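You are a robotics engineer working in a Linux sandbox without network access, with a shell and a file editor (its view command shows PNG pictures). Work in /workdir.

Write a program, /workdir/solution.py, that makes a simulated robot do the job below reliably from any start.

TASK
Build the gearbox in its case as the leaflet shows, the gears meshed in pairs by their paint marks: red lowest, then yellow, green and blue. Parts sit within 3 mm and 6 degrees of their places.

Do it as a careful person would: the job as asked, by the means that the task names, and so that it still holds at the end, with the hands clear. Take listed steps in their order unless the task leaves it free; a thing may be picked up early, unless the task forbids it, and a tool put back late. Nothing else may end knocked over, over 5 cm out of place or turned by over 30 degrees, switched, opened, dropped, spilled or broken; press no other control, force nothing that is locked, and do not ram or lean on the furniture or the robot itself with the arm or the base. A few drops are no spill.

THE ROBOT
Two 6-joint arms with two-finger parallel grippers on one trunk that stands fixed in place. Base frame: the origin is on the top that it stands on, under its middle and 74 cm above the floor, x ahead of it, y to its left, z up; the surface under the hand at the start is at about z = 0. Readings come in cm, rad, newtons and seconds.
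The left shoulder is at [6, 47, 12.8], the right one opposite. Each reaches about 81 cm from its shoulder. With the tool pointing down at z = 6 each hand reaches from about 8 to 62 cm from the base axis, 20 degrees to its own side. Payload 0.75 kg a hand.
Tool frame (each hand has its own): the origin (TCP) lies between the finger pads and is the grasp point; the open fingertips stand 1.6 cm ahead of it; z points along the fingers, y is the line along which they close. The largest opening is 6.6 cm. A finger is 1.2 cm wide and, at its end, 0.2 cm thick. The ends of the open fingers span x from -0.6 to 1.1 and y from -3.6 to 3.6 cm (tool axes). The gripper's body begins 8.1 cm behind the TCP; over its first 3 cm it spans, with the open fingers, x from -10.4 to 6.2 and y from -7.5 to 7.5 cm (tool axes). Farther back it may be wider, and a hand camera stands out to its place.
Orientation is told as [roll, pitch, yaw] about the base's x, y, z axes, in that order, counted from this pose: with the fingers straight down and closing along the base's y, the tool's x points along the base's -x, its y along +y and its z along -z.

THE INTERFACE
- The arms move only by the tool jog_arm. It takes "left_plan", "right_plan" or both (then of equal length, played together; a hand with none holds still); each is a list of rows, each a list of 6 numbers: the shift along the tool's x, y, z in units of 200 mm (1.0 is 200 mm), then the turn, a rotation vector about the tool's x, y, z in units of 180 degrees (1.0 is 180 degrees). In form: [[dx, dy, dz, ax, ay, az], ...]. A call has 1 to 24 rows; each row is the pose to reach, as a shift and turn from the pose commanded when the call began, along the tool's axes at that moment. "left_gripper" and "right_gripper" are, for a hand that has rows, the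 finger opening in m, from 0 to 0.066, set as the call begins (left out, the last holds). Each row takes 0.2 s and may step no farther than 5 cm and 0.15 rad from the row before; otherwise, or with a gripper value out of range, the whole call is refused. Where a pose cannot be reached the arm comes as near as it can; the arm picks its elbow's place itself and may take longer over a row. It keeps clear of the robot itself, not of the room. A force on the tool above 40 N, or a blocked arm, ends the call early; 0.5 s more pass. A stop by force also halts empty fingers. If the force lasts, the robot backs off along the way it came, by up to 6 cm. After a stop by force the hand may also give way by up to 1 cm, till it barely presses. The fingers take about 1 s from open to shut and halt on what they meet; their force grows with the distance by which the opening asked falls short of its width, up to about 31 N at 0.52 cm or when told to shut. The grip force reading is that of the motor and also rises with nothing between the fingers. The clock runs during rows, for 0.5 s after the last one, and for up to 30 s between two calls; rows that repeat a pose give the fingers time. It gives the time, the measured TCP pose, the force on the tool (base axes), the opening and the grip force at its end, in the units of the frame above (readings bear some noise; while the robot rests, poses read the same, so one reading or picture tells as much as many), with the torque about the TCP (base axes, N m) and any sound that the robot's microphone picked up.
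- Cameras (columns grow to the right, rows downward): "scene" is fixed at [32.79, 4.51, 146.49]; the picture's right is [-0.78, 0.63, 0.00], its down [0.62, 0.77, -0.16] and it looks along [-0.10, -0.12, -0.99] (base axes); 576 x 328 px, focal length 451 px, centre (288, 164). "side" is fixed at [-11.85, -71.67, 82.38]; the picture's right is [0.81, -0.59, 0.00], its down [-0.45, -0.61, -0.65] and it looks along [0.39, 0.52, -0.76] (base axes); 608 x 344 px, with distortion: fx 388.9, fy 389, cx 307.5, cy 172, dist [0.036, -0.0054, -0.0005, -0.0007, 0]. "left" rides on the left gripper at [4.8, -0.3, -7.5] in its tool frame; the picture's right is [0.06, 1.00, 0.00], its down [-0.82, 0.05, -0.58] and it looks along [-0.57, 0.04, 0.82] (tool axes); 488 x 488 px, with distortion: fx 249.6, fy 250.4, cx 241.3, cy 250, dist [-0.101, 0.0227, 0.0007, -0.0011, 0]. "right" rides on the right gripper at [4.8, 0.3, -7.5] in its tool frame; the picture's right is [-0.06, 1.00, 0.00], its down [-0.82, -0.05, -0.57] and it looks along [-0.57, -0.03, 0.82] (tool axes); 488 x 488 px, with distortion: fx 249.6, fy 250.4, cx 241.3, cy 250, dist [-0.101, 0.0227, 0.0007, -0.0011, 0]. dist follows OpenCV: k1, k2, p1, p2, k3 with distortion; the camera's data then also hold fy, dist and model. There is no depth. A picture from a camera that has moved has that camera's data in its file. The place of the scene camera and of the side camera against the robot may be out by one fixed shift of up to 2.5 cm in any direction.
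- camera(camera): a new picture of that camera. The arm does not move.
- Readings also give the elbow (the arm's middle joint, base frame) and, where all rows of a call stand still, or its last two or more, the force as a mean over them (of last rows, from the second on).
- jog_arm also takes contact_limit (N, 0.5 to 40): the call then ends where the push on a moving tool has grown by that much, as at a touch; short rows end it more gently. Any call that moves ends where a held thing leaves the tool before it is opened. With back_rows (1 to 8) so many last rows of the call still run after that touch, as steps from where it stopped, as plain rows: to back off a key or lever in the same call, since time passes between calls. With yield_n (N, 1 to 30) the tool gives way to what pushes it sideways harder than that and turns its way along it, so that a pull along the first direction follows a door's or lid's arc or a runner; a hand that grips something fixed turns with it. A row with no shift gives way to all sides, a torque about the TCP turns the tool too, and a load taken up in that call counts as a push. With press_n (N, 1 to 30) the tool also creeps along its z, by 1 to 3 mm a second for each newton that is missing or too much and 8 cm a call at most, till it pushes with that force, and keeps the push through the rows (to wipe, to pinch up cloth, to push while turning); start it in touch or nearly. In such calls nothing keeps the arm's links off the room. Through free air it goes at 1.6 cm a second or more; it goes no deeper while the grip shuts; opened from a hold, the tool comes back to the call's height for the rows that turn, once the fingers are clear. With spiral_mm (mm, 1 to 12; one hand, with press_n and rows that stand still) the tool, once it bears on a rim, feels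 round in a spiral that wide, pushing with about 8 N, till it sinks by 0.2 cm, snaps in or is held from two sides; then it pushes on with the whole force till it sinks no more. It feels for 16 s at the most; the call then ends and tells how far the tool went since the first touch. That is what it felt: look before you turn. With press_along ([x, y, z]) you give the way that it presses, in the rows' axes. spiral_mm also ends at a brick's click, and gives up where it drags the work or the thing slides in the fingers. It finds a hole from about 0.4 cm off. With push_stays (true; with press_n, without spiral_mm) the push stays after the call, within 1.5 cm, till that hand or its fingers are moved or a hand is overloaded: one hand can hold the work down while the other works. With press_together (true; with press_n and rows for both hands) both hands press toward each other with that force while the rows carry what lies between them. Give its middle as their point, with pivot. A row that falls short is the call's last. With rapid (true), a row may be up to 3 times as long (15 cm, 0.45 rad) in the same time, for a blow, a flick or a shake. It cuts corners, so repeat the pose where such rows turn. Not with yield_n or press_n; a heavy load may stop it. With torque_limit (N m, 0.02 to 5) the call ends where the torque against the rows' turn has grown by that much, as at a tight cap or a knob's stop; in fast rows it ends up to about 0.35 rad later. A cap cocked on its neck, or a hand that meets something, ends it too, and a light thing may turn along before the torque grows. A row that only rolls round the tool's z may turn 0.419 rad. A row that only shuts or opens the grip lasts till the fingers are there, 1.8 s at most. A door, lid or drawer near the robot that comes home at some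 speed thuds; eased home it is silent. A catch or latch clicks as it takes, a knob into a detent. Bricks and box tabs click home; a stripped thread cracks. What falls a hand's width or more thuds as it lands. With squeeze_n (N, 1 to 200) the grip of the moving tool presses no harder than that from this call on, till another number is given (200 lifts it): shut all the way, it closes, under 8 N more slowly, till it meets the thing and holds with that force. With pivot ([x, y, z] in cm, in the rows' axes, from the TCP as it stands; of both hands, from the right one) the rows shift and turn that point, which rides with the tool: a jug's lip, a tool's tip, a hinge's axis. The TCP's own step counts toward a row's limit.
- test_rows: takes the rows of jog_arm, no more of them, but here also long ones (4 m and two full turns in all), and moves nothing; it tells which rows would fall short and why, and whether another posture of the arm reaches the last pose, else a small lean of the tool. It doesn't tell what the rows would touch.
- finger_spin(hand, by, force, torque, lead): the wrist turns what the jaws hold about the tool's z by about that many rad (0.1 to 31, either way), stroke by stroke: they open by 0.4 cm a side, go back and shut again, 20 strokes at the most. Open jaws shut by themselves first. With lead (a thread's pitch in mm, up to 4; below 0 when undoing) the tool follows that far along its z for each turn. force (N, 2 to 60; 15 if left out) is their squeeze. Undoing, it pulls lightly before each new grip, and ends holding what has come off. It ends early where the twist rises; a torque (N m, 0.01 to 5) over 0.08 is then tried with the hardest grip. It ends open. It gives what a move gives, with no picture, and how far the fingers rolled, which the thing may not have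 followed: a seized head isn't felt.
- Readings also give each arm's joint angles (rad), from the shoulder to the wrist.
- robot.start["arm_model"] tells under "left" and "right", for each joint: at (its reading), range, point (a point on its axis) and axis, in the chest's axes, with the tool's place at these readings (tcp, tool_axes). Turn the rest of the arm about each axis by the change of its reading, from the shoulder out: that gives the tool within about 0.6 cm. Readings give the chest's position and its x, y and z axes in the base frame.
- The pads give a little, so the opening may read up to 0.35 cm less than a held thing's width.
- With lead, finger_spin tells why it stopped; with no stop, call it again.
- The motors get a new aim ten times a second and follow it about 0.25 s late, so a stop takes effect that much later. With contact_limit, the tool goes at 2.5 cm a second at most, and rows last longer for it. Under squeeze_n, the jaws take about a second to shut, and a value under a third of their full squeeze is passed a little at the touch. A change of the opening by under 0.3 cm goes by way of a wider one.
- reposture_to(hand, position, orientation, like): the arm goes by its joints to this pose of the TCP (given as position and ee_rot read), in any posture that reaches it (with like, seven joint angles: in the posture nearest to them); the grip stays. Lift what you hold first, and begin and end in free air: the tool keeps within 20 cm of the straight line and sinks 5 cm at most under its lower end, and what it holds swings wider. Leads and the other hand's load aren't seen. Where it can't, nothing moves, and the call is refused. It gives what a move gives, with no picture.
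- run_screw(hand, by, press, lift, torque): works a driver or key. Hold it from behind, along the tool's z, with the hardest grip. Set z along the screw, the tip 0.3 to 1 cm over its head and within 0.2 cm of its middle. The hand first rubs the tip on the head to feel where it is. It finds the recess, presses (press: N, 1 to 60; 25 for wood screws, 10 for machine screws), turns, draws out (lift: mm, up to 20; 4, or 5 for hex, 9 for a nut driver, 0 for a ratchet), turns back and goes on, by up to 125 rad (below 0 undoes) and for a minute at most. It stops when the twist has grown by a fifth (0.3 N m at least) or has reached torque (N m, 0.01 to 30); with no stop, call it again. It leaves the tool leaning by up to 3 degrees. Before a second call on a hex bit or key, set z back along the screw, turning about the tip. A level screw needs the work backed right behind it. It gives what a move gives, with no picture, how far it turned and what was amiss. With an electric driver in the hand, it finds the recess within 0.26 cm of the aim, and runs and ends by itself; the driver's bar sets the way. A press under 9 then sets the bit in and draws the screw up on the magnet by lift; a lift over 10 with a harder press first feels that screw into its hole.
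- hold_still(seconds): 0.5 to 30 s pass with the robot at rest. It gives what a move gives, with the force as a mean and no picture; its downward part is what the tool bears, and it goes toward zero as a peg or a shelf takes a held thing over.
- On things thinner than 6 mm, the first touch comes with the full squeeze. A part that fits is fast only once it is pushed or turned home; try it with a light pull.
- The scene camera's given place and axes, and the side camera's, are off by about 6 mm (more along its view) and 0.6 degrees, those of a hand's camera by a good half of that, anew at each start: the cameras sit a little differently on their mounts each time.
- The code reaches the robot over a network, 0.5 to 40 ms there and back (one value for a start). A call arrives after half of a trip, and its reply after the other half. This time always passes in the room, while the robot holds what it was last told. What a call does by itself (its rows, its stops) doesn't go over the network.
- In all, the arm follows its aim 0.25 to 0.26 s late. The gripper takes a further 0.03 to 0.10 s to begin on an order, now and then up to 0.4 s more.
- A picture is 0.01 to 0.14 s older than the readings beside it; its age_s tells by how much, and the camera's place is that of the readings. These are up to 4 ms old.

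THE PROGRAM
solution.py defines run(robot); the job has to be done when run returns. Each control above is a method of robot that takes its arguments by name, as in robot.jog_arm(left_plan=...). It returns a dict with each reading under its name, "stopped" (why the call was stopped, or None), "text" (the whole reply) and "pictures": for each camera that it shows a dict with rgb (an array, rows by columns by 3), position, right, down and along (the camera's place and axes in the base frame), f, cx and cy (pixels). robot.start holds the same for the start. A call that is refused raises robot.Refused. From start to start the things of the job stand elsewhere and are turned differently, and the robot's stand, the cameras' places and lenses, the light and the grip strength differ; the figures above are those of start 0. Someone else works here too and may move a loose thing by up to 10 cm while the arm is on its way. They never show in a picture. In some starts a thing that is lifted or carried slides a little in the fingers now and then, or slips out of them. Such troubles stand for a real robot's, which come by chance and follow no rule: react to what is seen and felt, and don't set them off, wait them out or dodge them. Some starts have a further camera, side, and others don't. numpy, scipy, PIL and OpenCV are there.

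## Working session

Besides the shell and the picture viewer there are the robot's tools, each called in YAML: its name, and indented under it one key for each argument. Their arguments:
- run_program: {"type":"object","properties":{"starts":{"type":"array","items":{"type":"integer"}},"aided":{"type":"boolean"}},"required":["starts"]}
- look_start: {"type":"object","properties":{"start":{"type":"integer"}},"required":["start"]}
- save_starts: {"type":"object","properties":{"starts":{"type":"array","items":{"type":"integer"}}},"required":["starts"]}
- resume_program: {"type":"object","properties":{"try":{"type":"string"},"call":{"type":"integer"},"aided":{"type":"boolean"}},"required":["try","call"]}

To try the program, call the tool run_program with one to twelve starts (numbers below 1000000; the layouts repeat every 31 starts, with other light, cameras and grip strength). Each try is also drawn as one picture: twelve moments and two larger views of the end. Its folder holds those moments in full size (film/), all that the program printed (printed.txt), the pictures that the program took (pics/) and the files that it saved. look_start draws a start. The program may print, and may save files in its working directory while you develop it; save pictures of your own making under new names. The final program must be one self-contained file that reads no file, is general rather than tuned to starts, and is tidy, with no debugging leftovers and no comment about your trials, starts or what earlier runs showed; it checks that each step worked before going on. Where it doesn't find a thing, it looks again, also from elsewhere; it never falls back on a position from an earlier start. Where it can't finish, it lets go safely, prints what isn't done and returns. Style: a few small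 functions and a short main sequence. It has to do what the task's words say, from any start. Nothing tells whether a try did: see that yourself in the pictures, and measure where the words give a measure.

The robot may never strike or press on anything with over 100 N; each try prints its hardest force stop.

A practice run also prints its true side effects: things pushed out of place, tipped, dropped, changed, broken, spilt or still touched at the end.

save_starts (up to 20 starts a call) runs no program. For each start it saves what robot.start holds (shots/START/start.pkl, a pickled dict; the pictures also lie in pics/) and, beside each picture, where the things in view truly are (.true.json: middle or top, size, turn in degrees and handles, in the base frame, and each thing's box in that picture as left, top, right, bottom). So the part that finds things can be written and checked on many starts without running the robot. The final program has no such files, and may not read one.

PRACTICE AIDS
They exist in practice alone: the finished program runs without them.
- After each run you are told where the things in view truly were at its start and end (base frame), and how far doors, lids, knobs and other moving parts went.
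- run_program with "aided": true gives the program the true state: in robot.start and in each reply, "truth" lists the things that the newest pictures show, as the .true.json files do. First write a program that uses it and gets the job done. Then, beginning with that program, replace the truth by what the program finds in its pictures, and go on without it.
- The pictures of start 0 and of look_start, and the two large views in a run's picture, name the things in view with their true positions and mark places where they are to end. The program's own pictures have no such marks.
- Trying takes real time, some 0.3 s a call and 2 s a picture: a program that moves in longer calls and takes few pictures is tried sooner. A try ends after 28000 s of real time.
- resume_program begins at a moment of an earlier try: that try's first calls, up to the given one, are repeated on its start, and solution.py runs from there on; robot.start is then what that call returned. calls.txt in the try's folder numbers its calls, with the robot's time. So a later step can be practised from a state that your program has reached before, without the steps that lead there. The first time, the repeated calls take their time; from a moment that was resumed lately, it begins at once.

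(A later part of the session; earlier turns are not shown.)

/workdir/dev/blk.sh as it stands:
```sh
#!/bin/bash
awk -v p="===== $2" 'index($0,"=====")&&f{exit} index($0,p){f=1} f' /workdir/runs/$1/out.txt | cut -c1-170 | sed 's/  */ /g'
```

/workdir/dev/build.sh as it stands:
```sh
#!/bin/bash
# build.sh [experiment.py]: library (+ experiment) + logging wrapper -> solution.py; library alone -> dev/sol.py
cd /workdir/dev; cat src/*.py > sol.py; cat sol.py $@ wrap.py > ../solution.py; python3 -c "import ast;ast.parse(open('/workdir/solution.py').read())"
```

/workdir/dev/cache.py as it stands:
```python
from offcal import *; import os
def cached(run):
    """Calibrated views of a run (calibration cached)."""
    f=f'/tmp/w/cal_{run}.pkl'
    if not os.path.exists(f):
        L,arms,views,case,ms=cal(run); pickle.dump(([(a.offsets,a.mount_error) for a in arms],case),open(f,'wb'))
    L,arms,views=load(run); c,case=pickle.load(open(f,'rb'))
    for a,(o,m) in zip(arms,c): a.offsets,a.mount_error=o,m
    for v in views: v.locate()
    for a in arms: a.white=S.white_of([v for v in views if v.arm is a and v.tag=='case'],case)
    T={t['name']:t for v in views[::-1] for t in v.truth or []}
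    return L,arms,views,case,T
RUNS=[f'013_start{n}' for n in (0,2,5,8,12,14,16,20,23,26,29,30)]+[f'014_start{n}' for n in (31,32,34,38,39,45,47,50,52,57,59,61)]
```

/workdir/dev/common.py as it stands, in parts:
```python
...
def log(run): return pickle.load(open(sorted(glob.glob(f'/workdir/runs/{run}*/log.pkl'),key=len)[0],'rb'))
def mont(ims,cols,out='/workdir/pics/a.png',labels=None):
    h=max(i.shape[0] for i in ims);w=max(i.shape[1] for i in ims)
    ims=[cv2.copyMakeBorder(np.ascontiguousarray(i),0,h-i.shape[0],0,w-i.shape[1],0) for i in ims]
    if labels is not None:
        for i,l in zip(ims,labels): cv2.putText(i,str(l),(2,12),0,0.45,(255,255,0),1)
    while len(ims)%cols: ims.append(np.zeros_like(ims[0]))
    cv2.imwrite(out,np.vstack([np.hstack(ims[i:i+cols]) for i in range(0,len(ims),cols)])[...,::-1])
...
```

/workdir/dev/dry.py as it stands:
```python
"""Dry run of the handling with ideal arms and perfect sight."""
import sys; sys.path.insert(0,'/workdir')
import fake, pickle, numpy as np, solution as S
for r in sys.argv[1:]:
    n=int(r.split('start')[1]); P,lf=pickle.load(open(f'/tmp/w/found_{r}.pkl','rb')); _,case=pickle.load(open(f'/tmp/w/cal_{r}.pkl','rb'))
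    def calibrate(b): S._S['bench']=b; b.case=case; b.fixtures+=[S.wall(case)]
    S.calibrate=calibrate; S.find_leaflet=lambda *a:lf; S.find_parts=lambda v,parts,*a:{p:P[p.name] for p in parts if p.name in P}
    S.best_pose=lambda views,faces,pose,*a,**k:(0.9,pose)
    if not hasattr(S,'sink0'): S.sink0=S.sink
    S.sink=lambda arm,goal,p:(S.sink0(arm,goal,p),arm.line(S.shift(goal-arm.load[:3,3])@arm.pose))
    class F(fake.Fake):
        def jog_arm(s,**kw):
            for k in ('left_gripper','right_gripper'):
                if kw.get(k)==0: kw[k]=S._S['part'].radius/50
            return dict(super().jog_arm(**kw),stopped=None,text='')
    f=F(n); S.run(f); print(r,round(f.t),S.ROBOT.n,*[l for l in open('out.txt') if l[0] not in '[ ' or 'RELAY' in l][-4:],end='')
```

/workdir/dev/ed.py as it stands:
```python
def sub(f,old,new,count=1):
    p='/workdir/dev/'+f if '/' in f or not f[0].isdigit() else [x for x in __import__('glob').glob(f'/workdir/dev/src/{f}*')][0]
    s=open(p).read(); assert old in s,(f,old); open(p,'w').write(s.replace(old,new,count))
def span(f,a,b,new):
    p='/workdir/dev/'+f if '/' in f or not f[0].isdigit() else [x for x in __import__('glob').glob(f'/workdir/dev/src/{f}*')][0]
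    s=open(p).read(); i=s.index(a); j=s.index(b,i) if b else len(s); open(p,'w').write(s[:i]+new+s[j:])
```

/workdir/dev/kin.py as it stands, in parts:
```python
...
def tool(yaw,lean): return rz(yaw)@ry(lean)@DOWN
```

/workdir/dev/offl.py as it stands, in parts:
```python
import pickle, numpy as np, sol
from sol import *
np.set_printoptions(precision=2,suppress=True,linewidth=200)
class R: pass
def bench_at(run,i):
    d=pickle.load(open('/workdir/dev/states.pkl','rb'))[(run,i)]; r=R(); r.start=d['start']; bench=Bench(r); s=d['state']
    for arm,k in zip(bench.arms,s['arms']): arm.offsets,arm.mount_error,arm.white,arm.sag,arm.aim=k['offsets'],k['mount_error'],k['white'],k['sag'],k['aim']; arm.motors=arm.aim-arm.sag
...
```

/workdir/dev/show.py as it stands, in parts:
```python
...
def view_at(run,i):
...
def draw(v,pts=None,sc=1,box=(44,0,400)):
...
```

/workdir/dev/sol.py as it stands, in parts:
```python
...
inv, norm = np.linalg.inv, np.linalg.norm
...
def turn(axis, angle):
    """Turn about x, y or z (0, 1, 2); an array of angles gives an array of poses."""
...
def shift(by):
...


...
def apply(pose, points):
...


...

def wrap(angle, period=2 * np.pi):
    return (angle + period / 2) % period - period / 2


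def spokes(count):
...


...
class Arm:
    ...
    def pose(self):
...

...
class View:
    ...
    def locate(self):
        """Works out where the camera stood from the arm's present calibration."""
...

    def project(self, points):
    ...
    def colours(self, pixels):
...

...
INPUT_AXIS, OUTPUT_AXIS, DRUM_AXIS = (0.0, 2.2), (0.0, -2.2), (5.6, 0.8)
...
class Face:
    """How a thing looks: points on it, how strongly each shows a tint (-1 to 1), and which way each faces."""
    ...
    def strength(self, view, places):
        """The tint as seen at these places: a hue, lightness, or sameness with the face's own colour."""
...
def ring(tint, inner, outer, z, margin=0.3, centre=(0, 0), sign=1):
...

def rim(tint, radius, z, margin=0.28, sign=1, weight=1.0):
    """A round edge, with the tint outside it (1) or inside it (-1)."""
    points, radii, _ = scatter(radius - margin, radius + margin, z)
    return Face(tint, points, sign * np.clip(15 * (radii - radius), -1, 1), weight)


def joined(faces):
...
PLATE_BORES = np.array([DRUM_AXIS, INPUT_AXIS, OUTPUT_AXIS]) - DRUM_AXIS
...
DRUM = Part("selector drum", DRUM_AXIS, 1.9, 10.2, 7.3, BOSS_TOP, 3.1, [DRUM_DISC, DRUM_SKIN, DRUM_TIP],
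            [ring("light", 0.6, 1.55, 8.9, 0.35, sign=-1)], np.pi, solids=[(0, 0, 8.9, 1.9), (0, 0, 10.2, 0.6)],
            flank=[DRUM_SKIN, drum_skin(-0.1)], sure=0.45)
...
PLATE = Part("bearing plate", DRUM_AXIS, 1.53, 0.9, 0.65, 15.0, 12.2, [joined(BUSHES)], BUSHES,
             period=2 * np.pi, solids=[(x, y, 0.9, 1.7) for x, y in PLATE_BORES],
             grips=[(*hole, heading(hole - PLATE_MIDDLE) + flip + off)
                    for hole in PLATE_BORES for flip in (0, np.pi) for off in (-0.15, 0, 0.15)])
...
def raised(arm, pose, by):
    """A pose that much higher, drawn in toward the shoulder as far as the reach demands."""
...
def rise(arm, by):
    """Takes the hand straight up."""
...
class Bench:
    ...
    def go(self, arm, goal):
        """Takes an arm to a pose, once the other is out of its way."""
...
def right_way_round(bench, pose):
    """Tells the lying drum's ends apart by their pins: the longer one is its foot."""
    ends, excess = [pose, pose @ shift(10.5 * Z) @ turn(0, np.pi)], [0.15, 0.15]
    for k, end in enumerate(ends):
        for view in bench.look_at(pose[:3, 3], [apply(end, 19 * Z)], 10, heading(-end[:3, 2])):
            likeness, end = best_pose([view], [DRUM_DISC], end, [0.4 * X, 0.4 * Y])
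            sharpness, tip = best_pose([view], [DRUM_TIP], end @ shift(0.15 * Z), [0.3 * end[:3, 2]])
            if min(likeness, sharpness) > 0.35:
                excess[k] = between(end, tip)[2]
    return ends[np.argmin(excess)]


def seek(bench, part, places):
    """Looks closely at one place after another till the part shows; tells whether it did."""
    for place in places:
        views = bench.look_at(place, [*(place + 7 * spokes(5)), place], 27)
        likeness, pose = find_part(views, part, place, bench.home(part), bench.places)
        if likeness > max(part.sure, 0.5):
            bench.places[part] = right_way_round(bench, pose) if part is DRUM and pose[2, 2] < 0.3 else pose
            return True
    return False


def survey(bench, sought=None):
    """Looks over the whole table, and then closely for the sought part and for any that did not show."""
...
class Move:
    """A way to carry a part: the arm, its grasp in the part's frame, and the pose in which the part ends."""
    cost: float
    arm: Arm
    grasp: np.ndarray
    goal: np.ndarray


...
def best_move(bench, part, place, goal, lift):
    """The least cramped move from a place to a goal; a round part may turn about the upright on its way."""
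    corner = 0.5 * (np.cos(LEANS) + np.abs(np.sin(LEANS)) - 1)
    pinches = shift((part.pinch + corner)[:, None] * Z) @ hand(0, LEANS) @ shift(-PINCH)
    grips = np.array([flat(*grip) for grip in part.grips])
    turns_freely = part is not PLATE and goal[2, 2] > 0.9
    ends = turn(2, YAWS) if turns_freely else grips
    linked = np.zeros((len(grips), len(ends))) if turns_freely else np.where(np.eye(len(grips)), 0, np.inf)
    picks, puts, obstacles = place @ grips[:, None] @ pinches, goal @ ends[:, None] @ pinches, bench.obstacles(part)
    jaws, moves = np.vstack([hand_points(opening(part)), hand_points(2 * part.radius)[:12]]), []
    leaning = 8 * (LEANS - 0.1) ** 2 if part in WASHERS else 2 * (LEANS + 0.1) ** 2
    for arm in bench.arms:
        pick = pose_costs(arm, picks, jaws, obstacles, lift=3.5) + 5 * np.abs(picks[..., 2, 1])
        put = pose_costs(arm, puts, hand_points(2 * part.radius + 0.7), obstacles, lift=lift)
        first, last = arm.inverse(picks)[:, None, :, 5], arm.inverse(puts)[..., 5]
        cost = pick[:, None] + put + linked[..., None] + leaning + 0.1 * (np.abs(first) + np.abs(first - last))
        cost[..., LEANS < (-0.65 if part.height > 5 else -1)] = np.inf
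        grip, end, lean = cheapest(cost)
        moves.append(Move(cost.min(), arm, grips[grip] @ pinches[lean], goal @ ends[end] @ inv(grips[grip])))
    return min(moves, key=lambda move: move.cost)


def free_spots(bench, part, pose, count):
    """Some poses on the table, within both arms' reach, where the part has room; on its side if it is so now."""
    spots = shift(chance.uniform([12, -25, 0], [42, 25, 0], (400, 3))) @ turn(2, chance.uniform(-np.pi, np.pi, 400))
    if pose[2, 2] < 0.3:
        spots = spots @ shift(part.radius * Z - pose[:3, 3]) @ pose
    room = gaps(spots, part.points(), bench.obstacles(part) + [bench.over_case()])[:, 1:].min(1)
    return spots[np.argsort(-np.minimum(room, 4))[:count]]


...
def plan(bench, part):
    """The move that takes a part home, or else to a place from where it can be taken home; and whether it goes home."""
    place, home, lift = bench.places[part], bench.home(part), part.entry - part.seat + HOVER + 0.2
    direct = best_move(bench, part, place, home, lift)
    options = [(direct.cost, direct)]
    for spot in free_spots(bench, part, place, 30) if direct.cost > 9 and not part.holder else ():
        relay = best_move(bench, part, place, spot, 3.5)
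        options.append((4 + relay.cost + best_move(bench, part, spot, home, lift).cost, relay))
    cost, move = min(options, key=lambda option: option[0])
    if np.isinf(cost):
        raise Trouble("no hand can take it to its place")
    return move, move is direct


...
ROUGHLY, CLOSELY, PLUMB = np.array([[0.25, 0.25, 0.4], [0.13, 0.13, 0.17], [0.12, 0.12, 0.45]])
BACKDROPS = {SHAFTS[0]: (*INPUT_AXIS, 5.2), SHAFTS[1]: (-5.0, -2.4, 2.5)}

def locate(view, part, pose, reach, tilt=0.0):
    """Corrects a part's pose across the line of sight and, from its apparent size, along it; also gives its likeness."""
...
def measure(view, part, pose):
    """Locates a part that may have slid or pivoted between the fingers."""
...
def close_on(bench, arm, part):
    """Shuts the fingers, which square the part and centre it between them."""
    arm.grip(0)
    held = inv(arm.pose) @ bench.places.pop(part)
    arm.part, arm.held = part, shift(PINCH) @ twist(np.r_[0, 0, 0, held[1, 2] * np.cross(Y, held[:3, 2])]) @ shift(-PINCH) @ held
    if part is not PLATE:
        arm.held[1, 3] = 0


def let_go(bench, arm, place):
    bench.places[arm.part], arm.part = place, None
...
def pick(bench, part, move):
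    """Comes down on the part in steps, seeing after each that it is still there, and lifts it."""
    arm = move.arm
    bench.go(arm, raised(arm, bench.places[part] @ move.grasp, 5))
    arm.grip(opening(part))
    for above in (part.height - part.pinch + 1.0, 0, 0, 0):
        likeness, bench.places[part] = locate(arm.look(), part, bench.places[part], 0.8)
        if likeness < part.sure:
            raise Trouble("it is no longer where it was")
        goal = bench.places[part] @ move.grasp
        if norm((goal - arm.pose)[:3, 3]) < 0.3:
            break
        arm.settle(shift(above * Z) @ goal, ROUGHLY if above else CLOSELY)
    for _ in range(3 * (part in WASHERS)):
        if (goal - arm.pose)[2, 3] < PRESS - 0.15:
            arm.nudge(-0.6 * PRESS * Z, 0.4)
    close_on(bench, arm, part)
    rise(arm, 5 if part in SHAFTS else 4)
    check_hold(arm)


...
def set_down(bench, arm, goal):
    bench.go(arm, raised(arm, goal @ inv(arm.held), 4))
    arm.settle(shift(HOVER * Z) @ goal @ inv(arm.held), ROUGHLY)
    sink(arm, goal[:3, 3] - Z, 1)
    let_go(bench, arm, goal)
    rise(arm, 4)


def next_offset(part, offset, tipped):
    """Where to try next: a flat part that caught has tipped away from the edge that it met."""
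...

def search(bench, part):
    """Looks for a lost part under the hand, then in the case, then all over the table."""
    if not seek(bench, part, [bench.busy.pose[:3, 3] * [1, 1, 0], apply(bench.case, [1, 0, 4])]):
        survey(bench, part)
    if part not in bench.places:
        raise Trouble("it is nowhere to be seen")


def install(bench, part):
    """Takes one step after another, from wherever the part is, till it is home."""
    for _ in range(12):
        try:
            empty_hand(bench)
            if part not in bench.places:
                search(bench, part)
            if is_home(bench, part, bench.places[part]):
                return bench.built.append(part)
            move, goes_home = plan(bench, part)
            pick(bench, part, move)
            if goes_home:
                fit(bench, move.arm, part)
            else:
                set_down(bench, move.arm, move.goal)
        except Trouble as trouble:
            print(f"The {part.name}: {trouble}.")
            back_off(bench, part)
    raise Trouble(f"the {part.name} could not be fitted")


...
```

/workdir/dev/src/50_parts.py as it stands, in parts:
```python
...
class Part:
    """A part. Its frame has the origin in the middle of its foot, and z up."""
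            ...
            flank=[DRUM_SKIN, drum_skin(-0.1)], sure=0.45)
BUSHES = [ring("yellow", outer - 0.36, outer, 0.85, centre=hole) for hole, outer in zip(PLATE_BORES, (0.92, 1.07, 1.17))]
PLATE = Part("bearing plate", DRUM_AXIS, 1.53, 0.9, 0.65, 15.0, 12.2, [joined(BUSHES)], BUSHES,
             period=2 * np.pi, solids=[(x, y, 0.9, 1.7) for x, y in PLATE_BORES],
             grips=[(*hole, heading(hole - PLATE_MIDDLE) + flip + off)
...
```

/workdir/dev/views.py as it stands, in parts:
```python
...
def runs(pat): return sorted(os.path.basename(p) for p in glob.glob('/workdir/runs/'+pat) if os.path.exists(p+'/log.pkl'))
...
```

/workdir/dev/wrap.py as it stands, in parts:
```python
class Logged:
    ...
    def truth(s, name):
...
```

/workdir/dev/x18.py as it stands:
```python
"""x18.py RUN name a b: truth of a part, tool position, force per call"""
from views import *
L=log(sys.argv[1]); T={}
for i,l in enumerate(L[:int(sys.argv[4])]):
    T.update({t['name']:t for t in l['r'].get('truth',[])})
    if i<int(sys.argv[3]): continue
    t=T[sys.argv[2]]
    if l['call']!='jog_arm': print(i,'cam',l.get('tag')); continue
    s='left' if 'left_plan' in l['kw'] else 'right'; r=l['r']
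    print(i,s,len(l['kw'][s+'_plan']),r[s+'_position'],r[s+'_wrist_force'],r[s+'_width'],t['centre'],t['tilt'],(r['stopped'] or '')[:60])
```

View /workdir/pics/a.png

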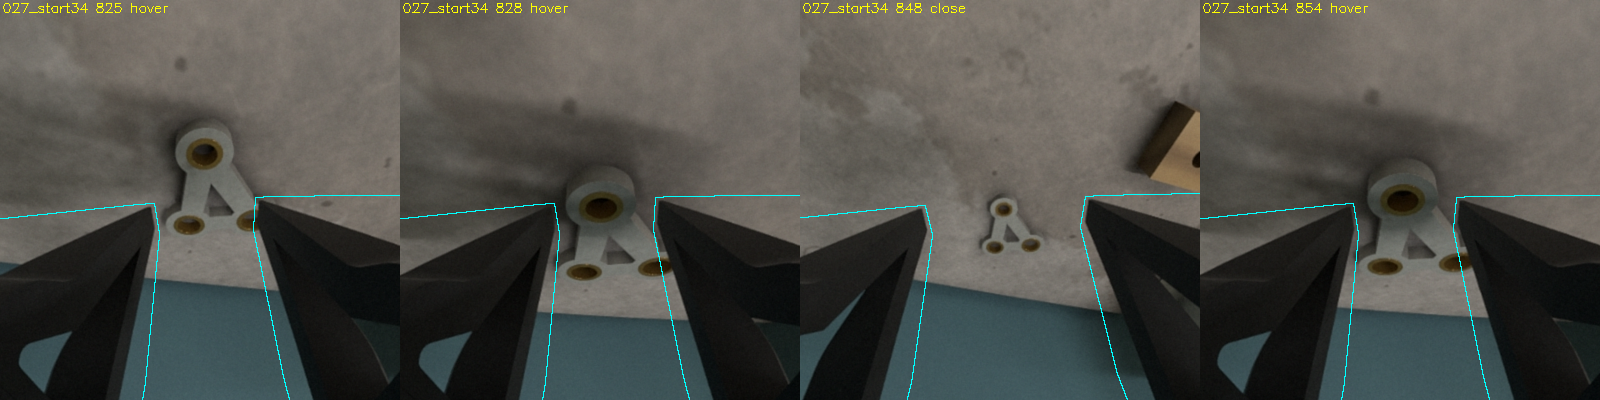

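```bash
cd /workdir/dev; cat evalfind.py; cat > x22.py <<'EOF'
from show import *
np.set_printoptions(precision=3,suppress=True,linewidth=200)
from sol import *
for run,ii in [('027_start34',(825,828,848,854))]:
    for i in ii:
        v=view_at(run,i); pose=v.state['places'].get('bearing plate',None)
        if pose is None: pose=last
        last=pose; out=[]
        for faint in (0.03,0.015,0.005):
            PLATE.faces[0].faint=faint; l,p=locate(v,PLATE,pose,0.8); out.append(round(l,2))
        f=PLATE.faces[0]; s=f.strength(v,apply(p,f.points)[None])[0]; rgb=v.colours(v.project(apply(p,f.points)[None]))[0]
        r=np.tile(np.linspace(0,1,200),3)
        print(i,out,'white',v.arm.white,'on',np.nanmean(s[f.values>.9]),np.nanmean(rgb[f.values>.9],0),'in',np.nanmean(s[r<.2]),np.nanmean(rgb[r<.2],0),'out',np.nanmean(s[r>.8]),np.nanmean(rgb[r>.8],0))
EOF
python3 x22.py
```

```text
from cache import *; import time
exec(open('sol.py').read().replace("    return {parts[pair[0]]","    find_parts.debug=merits,found\n    return {parts[pair[0]]"))
ab=lambda n:''.join(w[0] for w in n.replace('marked ','').split())
for r in (sys.argv[2:] or RUNS)[int(sys.argv[1])::2]:
    L,arms,views,case,T=cached(r); t=time.time(); sv=[v for v in views if v.tag=='survey'][:28]; parts=PARTS+EMPTY_BLOCKS
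    F=find_parts(sv,parts); P=F; sc,po=find_parts.debug; a,b=linear_sum_assignment(-sc); tot=sc[a,b].sum(); out=''
    for i,j in zip(a,b):
        part=parts[i]; s2=sc.copy(); s2[i,j]=0; margin=tot-s2[linear_sum_assignment(-s2)].sum()
        if part in EMPTY_BLOCKS: continue
        if part not in P: out+=f' {ab(part.name)} MISSING'; continue
        c=apply(P[part],[-2.9,-0.85,0]) if part is PLATE else P[part][:3,3]
        e=norm(c[:2]-T[part.name]['centre'][:2]) if part.name in T else 0
        y=np.degrees(wrap(heading(P[part][:,0])-np.radians(T[part.name]['yaw']+90*(part is PLATE)),part.period)) if part in WASHERS+[PLATE] else 0
        if e>1.8 or margin<0.1 or sc[i,j]<0.17 or abs(y)>10: out+=f' [{ab(part.name)} s{sc[i,j]+part.sure-.1:.2f} m{margin:.2f} e{e:.1f} y{y:.0f}]'
    lf=find_leaflet(sv,case); l=inv(case)@lf
    pickle.dump(({p.name:q for p,q in P.items()},lf),open(f'/tmp/w/found_{r}.pkl','wb'))
    print(r,round(time.time()-t),'empty',sum(p in P for p in EMPTY_BLOCKS),'leaf',l[:2,3].round(1),round(heading(l[:,0]),2),out,flush=True)
825 [np.float64(0.59), np.float64(0.61), np.float64(0.62)] white [146.305 143.631 134.098] on 0.21200351 [76.447 63.557 34.07 ] in 0.1266998 [45.255 35.414 20.531] out 0.0034157808 [111.193 111.61  103.616]
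828 [np.float64(0.37), np.float64(0.39), np.float64(0.39)] white [146.305 143.631 134.098] on 0.1567099 [63.647 54.629 29.706] in 0.15245144 [34.904 23.489  6.782] out 0.0026388357 [94.706 96.487 89.442]
848 [np.float64(0.48), np.float64(0.5), np.float64(0.51)] white [146.305 143.631 134.098] on 0.17373055 [79.224 68.022 44.036] in 0.1297908 [51.957 41.61  25.904] out 0.011610908 [119.941 118.358 108.113]
854 [np.float64(0.39), np.float64(0.4), np.float64(0.41)] white [146.305 143.631 134.098] on 0.16661699 [66.306 56.634 30.682] in 0.15645814 [35.623 24.058  6.871] out 0.0026753705 [96.58  98.228 91.042]
```

```bash
cd /workdir/dev; cat > x22.py <<'EOF'
from show import *
np.set_printoptions(precision=2,suppress=True,linewidth=200)
from sol import *
import dataclasses
F={'ring':PLATE.faces,'rim':[joined([dataclasses.replace(f:=rim('yellow',o,0.85,sign=-1),points=f.points+[*h,0]) for h,o in zip(PLATE_BORES,(0.92,1.07,1.17))])]}
res={}
for s in (34,36,42,46,48,51,54):
    run=f'027_start{s}'; L=log(run)
    for i,l in enumerate(L):
        if l.get('part')!='bearing plate' or l.get('tag') not in('hover','fit'): continue
        v=view_at(run,i); pose=v.state['places'].get('bearing plate'); kind='table'
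        if pose is None: pose=v.tool@v.arm.held; kind=v.tag
        t=v.truth['bearing plate']
        for k,f in F.items():
            PLATE.faces=f; sc,p=locate(v,PLATE,pose,0.8) if kind=='table' else measure(v,PLATE,pose)
            e=apply(p,[-2.9,-0.85,0.45])-t['centre']; y=v.tool[:3,1]
            res.setdefault((kind,k),[]).append([sc,e@np.cross(y,Z),e@y,e[2],np.degrees(norm(p[:2,2]))-t['tilt'],locate(v,PLATE,shift(3*np.cross(y,Z))@pose,0.8)[0]])
for k,r in sorted(res.items()): r=np.array(r); print(k,len(r),'min',r[:,0].min().round(2),'mean',r.mean(0),'std',r.std(0),'falsemax',r[:,5].max().round(2))
EOF
python3 x22.py
```

```text
('fit', 'rim') 12 min 0.64 mean [ 0.8  -0.21  0.01  0.15  0.24  0.28] std [0.13 0.34 0.29 0.09 1.09 0.12] falsemax 0.48
('fit', 'ring') 12 min 0.63 mean [ 0.72 -0.13  0.04  0.11 -0.1   0.18] std [0.06 0.26 0.29 0.08 0.75 0.03] falsemax 0.22
('hover', 'rim') 6 min 0.87 mean [ 0.92  0.06  0.03  0.07 -0.19  0.3 ] std [0.02 0.29 0.27 0.2  0.49 0.14] falsemax 0.48
('hover', 'ring') 6 min 0.55 mean [ 0.74  0.16  0.08 -0.   -0.21  0.14] std [0.1  0.26 0.29 0.17 0.58 0.03] falsemax 0.18
('table', 'rim') 24 min 0.77 mean [ 0.91  0.14 -0.11  0.04  0.    0.28] std [0.04 0.27 0.3  0.19 0.   0.16] falsemax 0.47
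('table', 'ring') 24 min 0.37 mean [ 0.72  0.14 -0.11  0.02  0.    0.11] std [0.17 0.27 0.29 0.18 0.   0.05] falsemax 0.33
```

```bash
cd /workdir/dev; python3 - <<'EOF'
from ed import *
sub('45', 'def rim(tint, radius, z, margin=0.28, sign=1, weight=1.0):', 'def rim(tint, radius, z, margin=0.28, sign=1, weight=1.0, centre=(0, 0)):')
sub('45', 'return Face(tint, points, sign * np.clip(15 * (radii - radius), -1, 1), weight)', 'return Face(tint, points + [*centre, 0], sign * np.clip(15 * (radii - radius), -1, 1), weight)')
span('50', 'BUSHES = [', '''period=2 * np.pi, solids''', '''BUSH_SIZES = list(zip(PLATE_BORES, (0.92, 1.07, 1.17)))
BUSHES = [ring("yellow", outer - 0.36, outer, 0.85, centre=hole) for hole, outer in BUSH_SIZES]
BUSH_RIMS = [rim("yellow", outer, 0.85, sign=-1, centre=hole) for hole, outer in BUSH_SIZES]
PLATE = Part("bearing plate", DRUM_AXIS, 1.53, 0.9, 0.65, 15.0, 12.2, [joined(BUSHES), joined(BUSH_RIMS)], BUSHES,
             sure=0.45, ''')
EOF
grep -n -A8 "^BUSH_SIZES" src/50_parts.py; for s in 51 54; do ./blk.sh 027_start$s "selector" | awk '/see fit/{n++; if(n%3!=2) next} 1' | head -48; done
```

```text
84:BUSH_SIZES = list(zip(PLATE_BORES, (0.92, 1.07, 1.17)))
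85-BUSHES = [ring("yellow", outer - 0.36, outer, 0.85, centre=hole) for hole, outer in BUSH_SIZES]
86-BUSH_RIMS = [rim("yellow", outer, 0.85, sign=-1, centre=hole) for hole, outer in BUSH_SIZES]
87-PLATE = Part("bearing plate", DRUM_AXIS, 1.53, 0.9, 0.65, 15.0, 12.2, [joined(BUSHES), joined(BUSH_RIMS)], BUSHES,
88-             sure=0.45, period=2 * np.pi, solids=[(x, y, 0.9, 1.7) for x, y in PLATE_BORES],
89-             grips=[(*hole, heading(hole - PLATE_MIDDLE) + flip + off)
90-                    for hole in PLATE_BORES for flip in (0, np.pi) for off in (-0.15, 0, 0.15)])
91-EMPTY_BLOCKS = [Part("empty block", None, 0, 2.6, 0, 0, 0, [ring("light", -1, 0.55, 2.6, 0.7, sign=-1)], [], np.pi, BLOCK, sure=0.8)
92-                for _ in range(3)]
[655 1078s] ===== selector drum T[59.5, 26.0, 5.1] tilt 0 z[0.0, 10.2]
[655 1078s] plan left lean -0.4 roll -0.8 cost 4.2 home
 see hover 0.74 [ 0.05 0.06 -0.04] [0. 0. 0.1]
[661 1090s] settle 1 [-0.14 -0.11 0.1 ] T[59.5, 26.0, 5.1] tilt 0 z[0.0, 10.2]
 see hover 0.73 [-0.07 -0. 0.08] [ 0. 0. -0.16]
[664 1093s] settle 1 [-0.01 -0.09 0.08] T[59.5, 26.0, 5.1] tilt 0 z[0.0, 10.2]
 see hover 0.7 [ 0.04 -0.01 -0.05] [ 0. 0. -0.01]
[666 1095s] closed 3.75 T[59.5, 25.9, 5.1] tilt 0 z[0.0, 10.2]
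 see hover 0.54 [-1.02 -0.1 -1.52] [0.05 0.01 1.65]
 see hover 0.54 [-1.02 -0.08 -1.51] [-0. 0.03 -0.32]
 see hover 0.7 [-0.32 -0.18 -2.35] [0.08 0.01 2.83]
The selector drum: it is not in the fingers as it should be.
[670 1105s] closed 1.15 T[46.7, 2.2, 12.8] tilt 1 z[7.7, 18.0]
[675 1114s] settle 2 [-0.01 0.04 -0.11] T[39.4, 18.8, 6.0] tilt 1 z[0.9, 11.2]
[680 1124s] sink [1.68 1.28 1.07 1.07] T[39.7, 18.6, 5.1] tilt 0 z[0.0, 10.2]
[682 1126s] plan left lean -0.4 roll -0.8 cost 4.2 home
 see hover 0.8 [ 0.27 0.03 -0.07] [ 0. 0. -0.03]
[688 1134s] settle 2 [ 0.06 -0.11 0.18] T[39.7, 18.5, 5.1] tilt 0 z[0.0, 10.2]
 see hover 0.79 [-0.04 0.01 0.05] [ 0. 0. -0.01]
[692 1140s] settle 2 [ 0.04 -0.09 -0.01] T[39.7, 18.5, 5.1] tilt 0 z[0.0, 10.2]
 see hover 0.82 [ 0.04 -0.04 -0.02] [ 0. 0. -0.12]
[694 1142s] closed 3.7 T[39.7, 18.5, 5.1] tilt 0 z[0.0, 10.2]
 see hover 0.8 [-0.07 -0.02 0.02] [-0. 0. -0.1]
 see hover 0.81 [-0.07 -0.02 0.02] [-0. -0.01 -0.11]
 see hover 0.8 [-0.05 -0.02 0. ] [-0. -0.01 -0.12]
 see fit 0.79 [ 0.03 -0.01 -0.02] [-0. -0.01 -0.07]
[702 1160s] settle 3 [-0.05 0.03 0.26] T[47.8, 0.8, 11.1] tilt 6 z[5.8, 16.4]
[711 1178s] sink [2.29 2.59 2.34 1.67 1.97 2.09 2.32 2.43] T[47.8, 0.9, 10.2] tilt 5 z[4.9, 15.5]
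 see fit 0.79 [-0.06 0.01 -0. ] [-0. -0.08 -0.12]
 see fit 0.8 [-0.02 0. 0.02] [ 0.01 -0. -0.1 ]
 see fit 0.7 [-0.01 -0.01 0.01] [ 0. 0. -0.03]
[720 1194s] settle 3 [-0. -0.04 -0.27] T[47.7, 0.8, 10.6] tilt 0 z[5.4, 15.7]
[731 1217s] sink [2.55 2.02 2.4 1.85 1.91 1.51 1.58 1.62 1.61 1.62] T[47.8, 0.7, 9.8] tilt 4 z[4.5, 15.1]
 see fit 0.73 [-0.11 -0. 0.01] [-0. -0.07 -0.06]
 see fit 0.72 [ 0.01 0.01 -0. ] [ 0.01 -0. -0.07]
The selector drum: it cannot be put there as it is held.
[735 1222s] closed 3.7 T[47.7, 0.8, 11.5] tilt 4 z[6.3, 16.8]
[741 1235s] settle 2 [ 0.09 -0.07 0.13] T[23.7, 7.6, 6.3] tilt 1 z[1.1, 11.4]
[747 1247s] sink [2.02 1.52 1.14 1.07 1.07] T[23.7, 7.5, 5.1] tilt 1 z[0.0, 10.2]
[749 1250s] plan left lean -0.4 roll -0.8 cost 4.2 home
 see hover 0.8 [ 0.23 0.08 -0. ] [ 0. 0. -0.11]
[755 1258s] settle 2 [ 0.02 -0.04 0.11] T[23.7, 7.6, 5.1] tilt 0 z[0.0, 10.2]
 see hover 0.79 [-0.02 -0.02 0.02] [ 0. 0. -0.17]
[759 1264s] settle 2 [ 0.08 0.01 -0.04] T[23.7, 7.6, 5.1] tilt 0 z[0.0, 10.2]
 see hover 0.75 [-0. -0. -0.01] [ 0. 0. -0.04]
[761 1266s] closed 3.73 T[23.8, 7.6, 5.1] tilt 0 z[0.0, 10.2]
 see hover 0.73 [-0.04 -0.03 0.02] [-0.01 0. -0.26]
 see hover 0.73 [-0.05 -0.04 0.03] [-0.01 0.01 -0.25]
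[844 1389s] ===== selector drum T[61.2, 29.3, 5.1] tilt 0 z[0.0, 10.2]
[844 1389s] plan left lean -0.5 roll -0.8 cost 4.8 home
 see hover 0.78 [0.04 0.11 0.12] [0. 0. 0.02]
[850 1401s] settle 1 [-0.03 0.11 0.25] T[61.2, 29.3, 5.1] tilt 0 z[0.0, 10.2]
 see hover 0.79 [-0.01 -0.03 -0.01] [ 0. 0. -0.01]
[853 1404s] settle 1 [0. 0.02 0.11] T[61.2, 29.3, 5.1] tilt 0 z[0.0, 10.2]
 see hover 0.78 [-0.03 0.04 0.04] [ 0. 0. -0.01]
[855 1406s] closed 3.71 T[61.3, 29.3, 5.1] tilt 0 z[0.0, 10.2]
 see hover 0.77 [-0. -0.03 0.03] [-0. 0. -0.04]
 see hover 0.77 [-0.01 -0.02 0.03] [-0. -0. -0.06]
 see hover 0.77 [-0.02 -0.02 0.04] [-0. -0. -0.05]
 see fit 0.77 [ 0.06 0.01 -0.05] [-0. 0. -0.06]
[863 1422s] settle 2 [-0.05 -0.01 -0.27] T[47.7, 0.7, 10.6] tilt 5 z[5.4, 15.9]
[871 1438s] sink [2.18 1.99 1.6 1.56 1.54 1.58 1.57] T[47.8, 1.2, 9.8] tilt 4 z[4.6, 15.1]
 see fit 0.75 [-0.2 0.02 0.04] [-0.01 -0.06 -0.31]
 see fit 0.76 [ 0.04 0. -0.03] [ 0.06 -0.01 -1.07]
 see fit 0.77 [-0.06 0. 0.03] [-0. -0.01 0.16]
[880 1456s] settle 3 [ 0.01 -0.03 0.02] T[47.7, 0.8, 10.9] tilt 1 z[5.7, 16.0]
[891 1478s] sink [2.16 1.52 1.59 1.17 1.12 0.91 0.94 0.9 0.86 0.9 ] T[47.7, 0.6, 9.0] tilt 3 z[3.8, 14.2]
 see fit 0.72 [ 0.19 -0.01 -0.08] [ 0.01 0.1 -0.14]
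 see fit 0.72 [-0.09 0.01 0.01] [-0. -0.04 -0.05]
 see fit 0.76 [ 0.1 0.01 -0.06] [ 0. 0. -0.07]
[902 1498s] settle 5 [ 0.02 -0.08 0.29] T[47.5, 0.5, 11.2] tilt 1 z[6.1, 16.3]
[910 1514s] sink [ 2.27 1.75 1.69 1.37 1.09 0.1 -0.04] T[47.6, 0.8, 8.2] tilt 0 z[3.1, 13.3]
 see fit 0.37 [ 0.5 -0.06 -0.32] [-0.1 0.09 1.46]
[914 1518s] DONE sd T[47.6, 0.8, 8.2] tilt 0 z[3.1, 13.3]
```

```bash
cd /workdir/dev; cat > x23.py <<'EOF'
from show import *
from sol import *
ims=[];lab=[]
for run,ii in [('027_start51',(693,696,698,712)),('027_start54',(854,857,860,872))]:
    L=log(run)
    for i in ii:
        while L[i]['call']!='camera': i-=1
        v=view_at(run,i); pose=v.state['places'].get('selector drum')
        if pose is None: pose=v.tool@v.arm.held
        sc,p=measure(v,DRUM,pose); t=v.truth['selector drum']
        pts=np.vstack([1.6*spokes(24)+8.9*Z,.4*spokes(10)+10.2*Z,[0,0,0]])
        ims.append(draw(v,apply(p,pts),2,(144,130,200))); lab.append(f"{i} {v.tag} true {t['tilt']} seen {np.degrees(norm(p[:2,2])):.1f}")
mont(ims,4,labels=lab)
EOF
./build.sh spy.py; python3 x23.py; python3 x18.py 027_start51 'selector drum' 692 703
```

```text
692 left 8 [39.55, 18.06, 8.72] [0.8, -1.8, 0.1] 5.95 [39.7, 18.5, 5.1] 0 
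693 cam hover
694 left 1 [39.52, 18.11, 8.7] [-0.7, 0.6, 0.7] 3.7 [39.7, 18.5, 5.1] 0 
695 left 5 [39.19, 18.54, 11.23] [0.5, -1.5, -7.7] 3.7 [39.3, 19.0, 7.6] 2 
696 cam hover
697 left 22 [46.38, 1.62, 16.3] [-1.1, 2.1, -1.5] 3.7 [46.6, 2.0, 12.6] 1 
698 cam fit
699 left 2 [47.07, 0.65, 14.24] [-8.9, 11.5, -5.4] 3.7 [47.3, 1.0, 10.6] 1 
700 left 8 [47.3, 0.37, 12.91] [11.1, -15.7, -0.9] 3.7 [47.6, 0.8, 9.2] 1 
701 left 8 [47.24, 0.49, 13.56] [5.8, -7.8, -4.6] 3.7 [47.7, 0.8, 9.9] 4 
702 left 8 [47.31, 0.54, 14.79] [2.9, -3.3, -3.9] 3.7 [47.8, 0.8, 11.1] 6 
```

```bash
cd /workdir/dev; cat > x24.py <<'EOF'
from views import *
np.set_printoptions(precision=3,suppress=True,linewidth=200)
D={}
for run in runs('027*'):
    L=log(run); first={}
    for l in L:
        if l.get('tag')=='hover': s=l['kw']['camera']=='right'; first[l['part']]=l['state']['arms'][s]['sag']
        if l.get('tag')=='after': D.setdefault(l['part'],[]).append(np.r_[first[l['part']][[1,2,4]],l['state']['arms'][l['kw']['camera']=='right']['sag'][[1,2,4]]])
for k,v in D.items(): print(k.ljust(26),np.mean(v,0),np.std(v,0)[3:])
EOF
python3 x24.py
```

```text
small ball bearing         [-0.01  -0.006 -0.001 -0.019 -0.005 -0.002] [0.004 0.003 0.003]
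large ball bearing         [-0.006 -0.01  -0.003 -0.015 -0.01  -0.003] [0.003 0.008 0.004]
output shaft               [-0.013 -0.012 -0.004 -0.02  -0.014 -0.005] [0.003 0.006 0.005]
input shaft                [-0.013 -0.008 -0.003 -0.021 -0.007 -0.004] [0.005 0.006 0.005]
red marked input gear      [-0.009 -0.007 -0.001 -0.017 -0.004 -0.005] [0.009 0.006 0.004]
red marked output gear     [-0.002 -0.011 -0.003 -0.019 -0.012 -0.005] [0.003 0.008 0.007]
yellow marked output gear  [-0.005 -0.011 -0.002 -0.019 -0.008 -0.007] [0.002 0.01  0.007]
yellow marked input gear   [-0.009 -0.006  0.    -0.017 -0.006 -0.002] [0.007 0.005 0.004]
green marked input gear    [-0.007 -0.007 -0.    -0.019 -0.007 -0.001] [0.009 0.005 0.004]
green marked output gear   [-0.009 -0.01  -0.001 -0.018 -0.009 -0.003] [0.005 0.006 0.006]
blue marked output gear    [-0.008 -0.01  -0.002 -0.015 -0.012 -0.004] [0.003 0.006 0.004]
blue marked input gear     [-0.007 -0.007  0.002 -0.019 -0.009 -0.   ] [0.01  0.008 0.006]
small shaft washer         [-0.008 -0.007  0.001 -0.016 -0.007  0.001] [0.01  0.006 0.005]
large shaft washer         [-0.006 -0.008 -0.002 -0.011 -0.008 -0.004] [0.002 0.009 0.007]
selector drum              [-0.012 -0.006  0.    -0.025 -0.013  0.001] [0.01  0.009 0.005]
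bearing plate              [-0.006 -0.011 -0.    -0.014 -0.009 -0.005] [0.006 0.006 0.006]
```

```bash
cd /workdir/dev; python3 - <<'EOF'
from ed import *
sub('50', '''BUSH_SIZES = ''', '''END_FOR_END = shift(10.5 * Z) @ turn(0, np.pi)
BUSH_SIZES = ''')
sub('70', 'pose @ shift(10.5 * Z) @ turn(0, np.pi)]', 'pose @ END_FOR_END]')
sub('70', '''            bench.places[part] = right_way_round(bench, pose) if part is DRUM and pose[2, 2] < 0.3 else pose
''', '''            bench.places[part] = pose
            if part is DRUM and lies(pose):
                bench.places[part] = right_way_round(bench, pose)
''')
sub('10', '''def wrap(''', '''def lies(pose):
    return pose[2, 2] < 0.3


def wrap(''')
sub('70', '''    if pose[2, 2] < 0.3:
        spots''', '''    if lies(pose):
        spots''')
sub('70', '''    """A way to carry a part: the arm, its grasp in the part's frame, and the pose in which the part ends."""
    cost: float
    arm: Arm
    grasp: np.ndarray
''', '''    """A way to carry a part: the arm, its grasp in the part's frame, and the poses in which the part begins and ends."""
    cost: float
    arm: Arm
    grasp: np.ndarray
    start: np.ndarray
''')
sub('70', 'grips[grip] @ pinches[lean], goal @', 'grips[grip] @ pinches[lean], place, goal @')
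sub('70', '''        relay = best_move(bench, part, place, spot, 3.5)
        options.append((4 + relay.cost + best_move(bench, part, spot, home, lift).cost, relay))
''', '''        onward = best_move(bench, part, spot, home, lift)
        for end in [np.eye(4)] + [END_FOR_END] * bool(lies(place)):
            relay = best_move(bench, part, place @ end, spot @ end, 3.5)
            options.append((4 + relay.cost + onward.cost, relay))
''')
sub('80', '''    arm = move.arm
    bench.go(arm, raised(arm, bench.places[part] @ move.grasp, 5))''', '''    arm, bench.places[part] = move.arm, move.start
    bench.go(arm, raised(arm, move.start @ move.grasp, 5))''')
sub('80', '''    let_go(bench, arm, goal)
    rise(arm, 4)
''', '''    let_go(bench, arm, goal)
    rise(arm, 4)
    if lies(goal):
        seek(bench, DRUM, [apply(goal, 5 * Z)])
''')
sub('80', '''    if part is not PLATE:
        arm.held[1, 3] = 0
''', '''    if part is not PLATE:
        arm.held[1, 3] = 0
    if part is DRUM:
        arm.sag = arm.sag + DRUM_SAG
''')
sub('80', '''BACKDROPS = ''', '''DRUM_SAG = np.array([0, -0.016, -0.007, 0, 0, 0])
BACKDROPS = ''')
span('80', 'def search(', 'def install(', '''def search(bench, part):
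    """Looks for a lost part under the hand, then in the case, then all over the table; tells whether it showed."""
    if not seek(bench, part, [bench.busy.pose[:3, 3] * [1, 1, 0], apply(bench.case, [1, 0, 4])]):
        survey(bench, part)
    return part in bench.places


''')
sub('80', '''            if part not in bench.places:
                search(bench, part)
            if is_home''', '''            if part not in bench.places and not any(search(bench, part) for _ in range(2)):
                break
            if is_home''')
EOF
./build.sh spy.py; python3 - <<'EOF'
from offl import *
import time
b=bench_at('027_start55',645); b.places[DRUM]=b.places[DRUM]@END_FOR_END; t=time.time()
m,h=plan(b,DRUM); print(m.cost,h,m.arm.side,m.grasp,m.start,m.goal,time.time()-t)
EOF
for a in "34 small" "34 large" "34 yellow marked out" "34 green marked in" "36 blue marked in" "49 red marked in" "52 green marked out"; do set -- $a; s=$1; shift; ./blk.sh 027_start$s "$*" | grep -B3 -A1 "^The " | grep -v "^--"; echo; done
```

```text
3.9795397899101643 False left [[ 0.61  0.17  0.77 -1.  ]
 [ 0.11 -0.98  0.14 -0.18]
 [ 0.78  0.   -0.62  7.99]
 [ 0.    0.    0.    1.  ]] [[ 0.05 -0.25 -0.97 72.36]
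 [ 0.18 -0.95  0.26 28.34]
 [-0.98 -0.19 -0.    1.9 ]
 [ 0.    0.    0.    1.  ]] [[-0.01  0.04  1.   14.7 ]
 [-0.19  0.98 -0.04 14.07]
 [-0.98 -0.19 -0.    1.9 ]
 [ 0.    0.    0.    1.  ]] 5.652302026748657
[110 178s] settle 2 [-0.02 0.08 -0.1 ] T[25.3, 11.9, 0.6] tilt 0 z[0.0, 1.1]
 see hover 0.96 [-0.02 -0. -0. ] 
[112 179s] closed 3.37 T[25.3, 11.9, 0.6] tilt 0 z[0.0, 1.1]
The small ball bearing: it is not in the fingers as it should be.
[133 199s] find sbb at [25.53 12.23 0. ] 6 0.94 [25.37 12.43 -0.06] [0. 0. 1.] T[24.9, 12.5, 0.6] tilt 0 z[0.0, 1.1]

 see fit 0.94 [ 0.02 -0. -0.01] 
 see fit 0.94 [ 0.06 -0. -0.04] [ 0. -0.01 -0. ]
 see fit 0.94 [ 0.07 -0. -0.05] [ 0. -0.01 -0. ]
The large ball bearing: it cannot be put there as it is held.
[203 307s] closed 3.88 T[42.0, 7.7, 5.7] tilt 8 z[4.8, 6.7]

 see hover 0.93 [-0. -0.02 0.01] 
 see hover 0.93 [-0.03 -0.02 0.01] [-0. 0.01 -0. ]
 see hover 0.93 [-0.06 -0.02 0.03] [-0. 0.01 -0. ]
The yellow marked output gear: the right arm was stopped (stopped in row 9 (right hand): the held thing left the tool; the commanded pose is now the measured one).
[465 725s] find yog at [ 38.34 -12.47 0. ] 6 0.73 [ 35.04 -15.71 0.05] [0. 0. 1.] T[34.6, -15.5, 0.9] tilt 0 z[0.0, 1.7]
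 see hover 0.03 [0.09 0.07 0.16] 
 see hover 0.03 [0.01 0.08 0.18] [-0. 0.03 0. ]
 see hover 0.03 [0.19 0.06 0.12] [0.01 0.03 0. ]
The yellow marked output gear: it is not in the fingers as it should be.
[501 774s] find yog at [ 35. -16.6 0. ] 6 0.73 [ 34.65 -17.33 0.02] [0. 0. 1.] T[34.3, -17.1, 0.9] tilt 0 z[0.0, 1.7]

[575 906s] ===== green marked input gear T[29.2, 34.6, 0.9] tilt 0 z[0.0, 1.7]
[575 906s] plan left lean -0.1 roll 0.9 cost 0.9 home
 see hover 0.0 [ 0. -0. 0.] 
The green marked input gear: it is no longer where it was.
[598 926s] find gig at [29.92 34.38 0. ] 6 0.84 [24.85 27.04 -0.02] [0. 0. 1.] T[24.3, 27.1, 0.9] tilt 0 z[0.0, 1.7]

[527 858s] ===== blue marked input gear T[9.6, 22.9, 0.9] tilt 0 z[0.0, 1.7]
[527 858s] plan left lean -0.1 roll 0.7 cost 0.8 home
 see hover 0.0 [ 0. -0. 0.] 
The blue marked input gear: it is no longer where it was.
[551 885s] find big at [ 9.39 23.25 0. ] 6 0.83 [11.39 32.57 -0.15] [0. 0. 1.] T[11.7, 32.5, 0.9] tilt 0 z[0.0, 1.7]

[236 380s] ===== red marked input gear T[36.9, 11.8, 0.9] tilt 0 z[0.0, 1.7]
[236 380s] plan left lean -0.5 roll 0.8 cost 2.3 home
 see hover 0.08 [0.79 0.14 0.34] 
The red marked input gear: it is no longer where it was.
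[259 402s] find rig at [36.78 11.82 0. ] 6 0.85 [38.36 18.68 0.02] [0. 0. 1.] T[38.0, 19.2, 0.9] tilt 0 z[0.0, 1.7]

 see hover 0.9 [-0.01 0.05 -0.03] 
[437 720s] settle 1 [0. 0.11 0.32] T[14.9, -31.0, 0.9] tilt 0 z[0.0, 1.7]
 see hover 0.0 [-0. -0. 0.01] 
The green marked output gear: it is no longer where it was.
[458 737s] find gog at [ 21.38 -28.96 0. ] 6 0.75 [ 15.16 -30.65 -0.1 ] [0. 0. 1.] T[14.9, -31.0, 0.9] tilt 0 z[0.0, 1.7]
```

```bash
cd /workdir/dev; python3 - <<'EOF'
from ed import *
sub('80', '''    let_go(bench, arm, goal)
    rise(arm, 4)
    if lies(goal):
        seek(bench, DRUM, [apply(goal, 5 * Z)])
''', '''    let_go(bench, arm, goal)
    rise(arm, 4)
    if lies(goal):
        del bench.places[DRUM]  # it may roll, so it is looked for anew
''')
EOF
./build.sh spy.py; cd /tmp/w; PYTHONPATH=$PYTHONPATH:/workdir/dev timeout 550 python3 /workdir/dev/dry.py 013_start8 2>&1 | tail -3
```

```text
013_start8 891 610 The gearbox is built.
```

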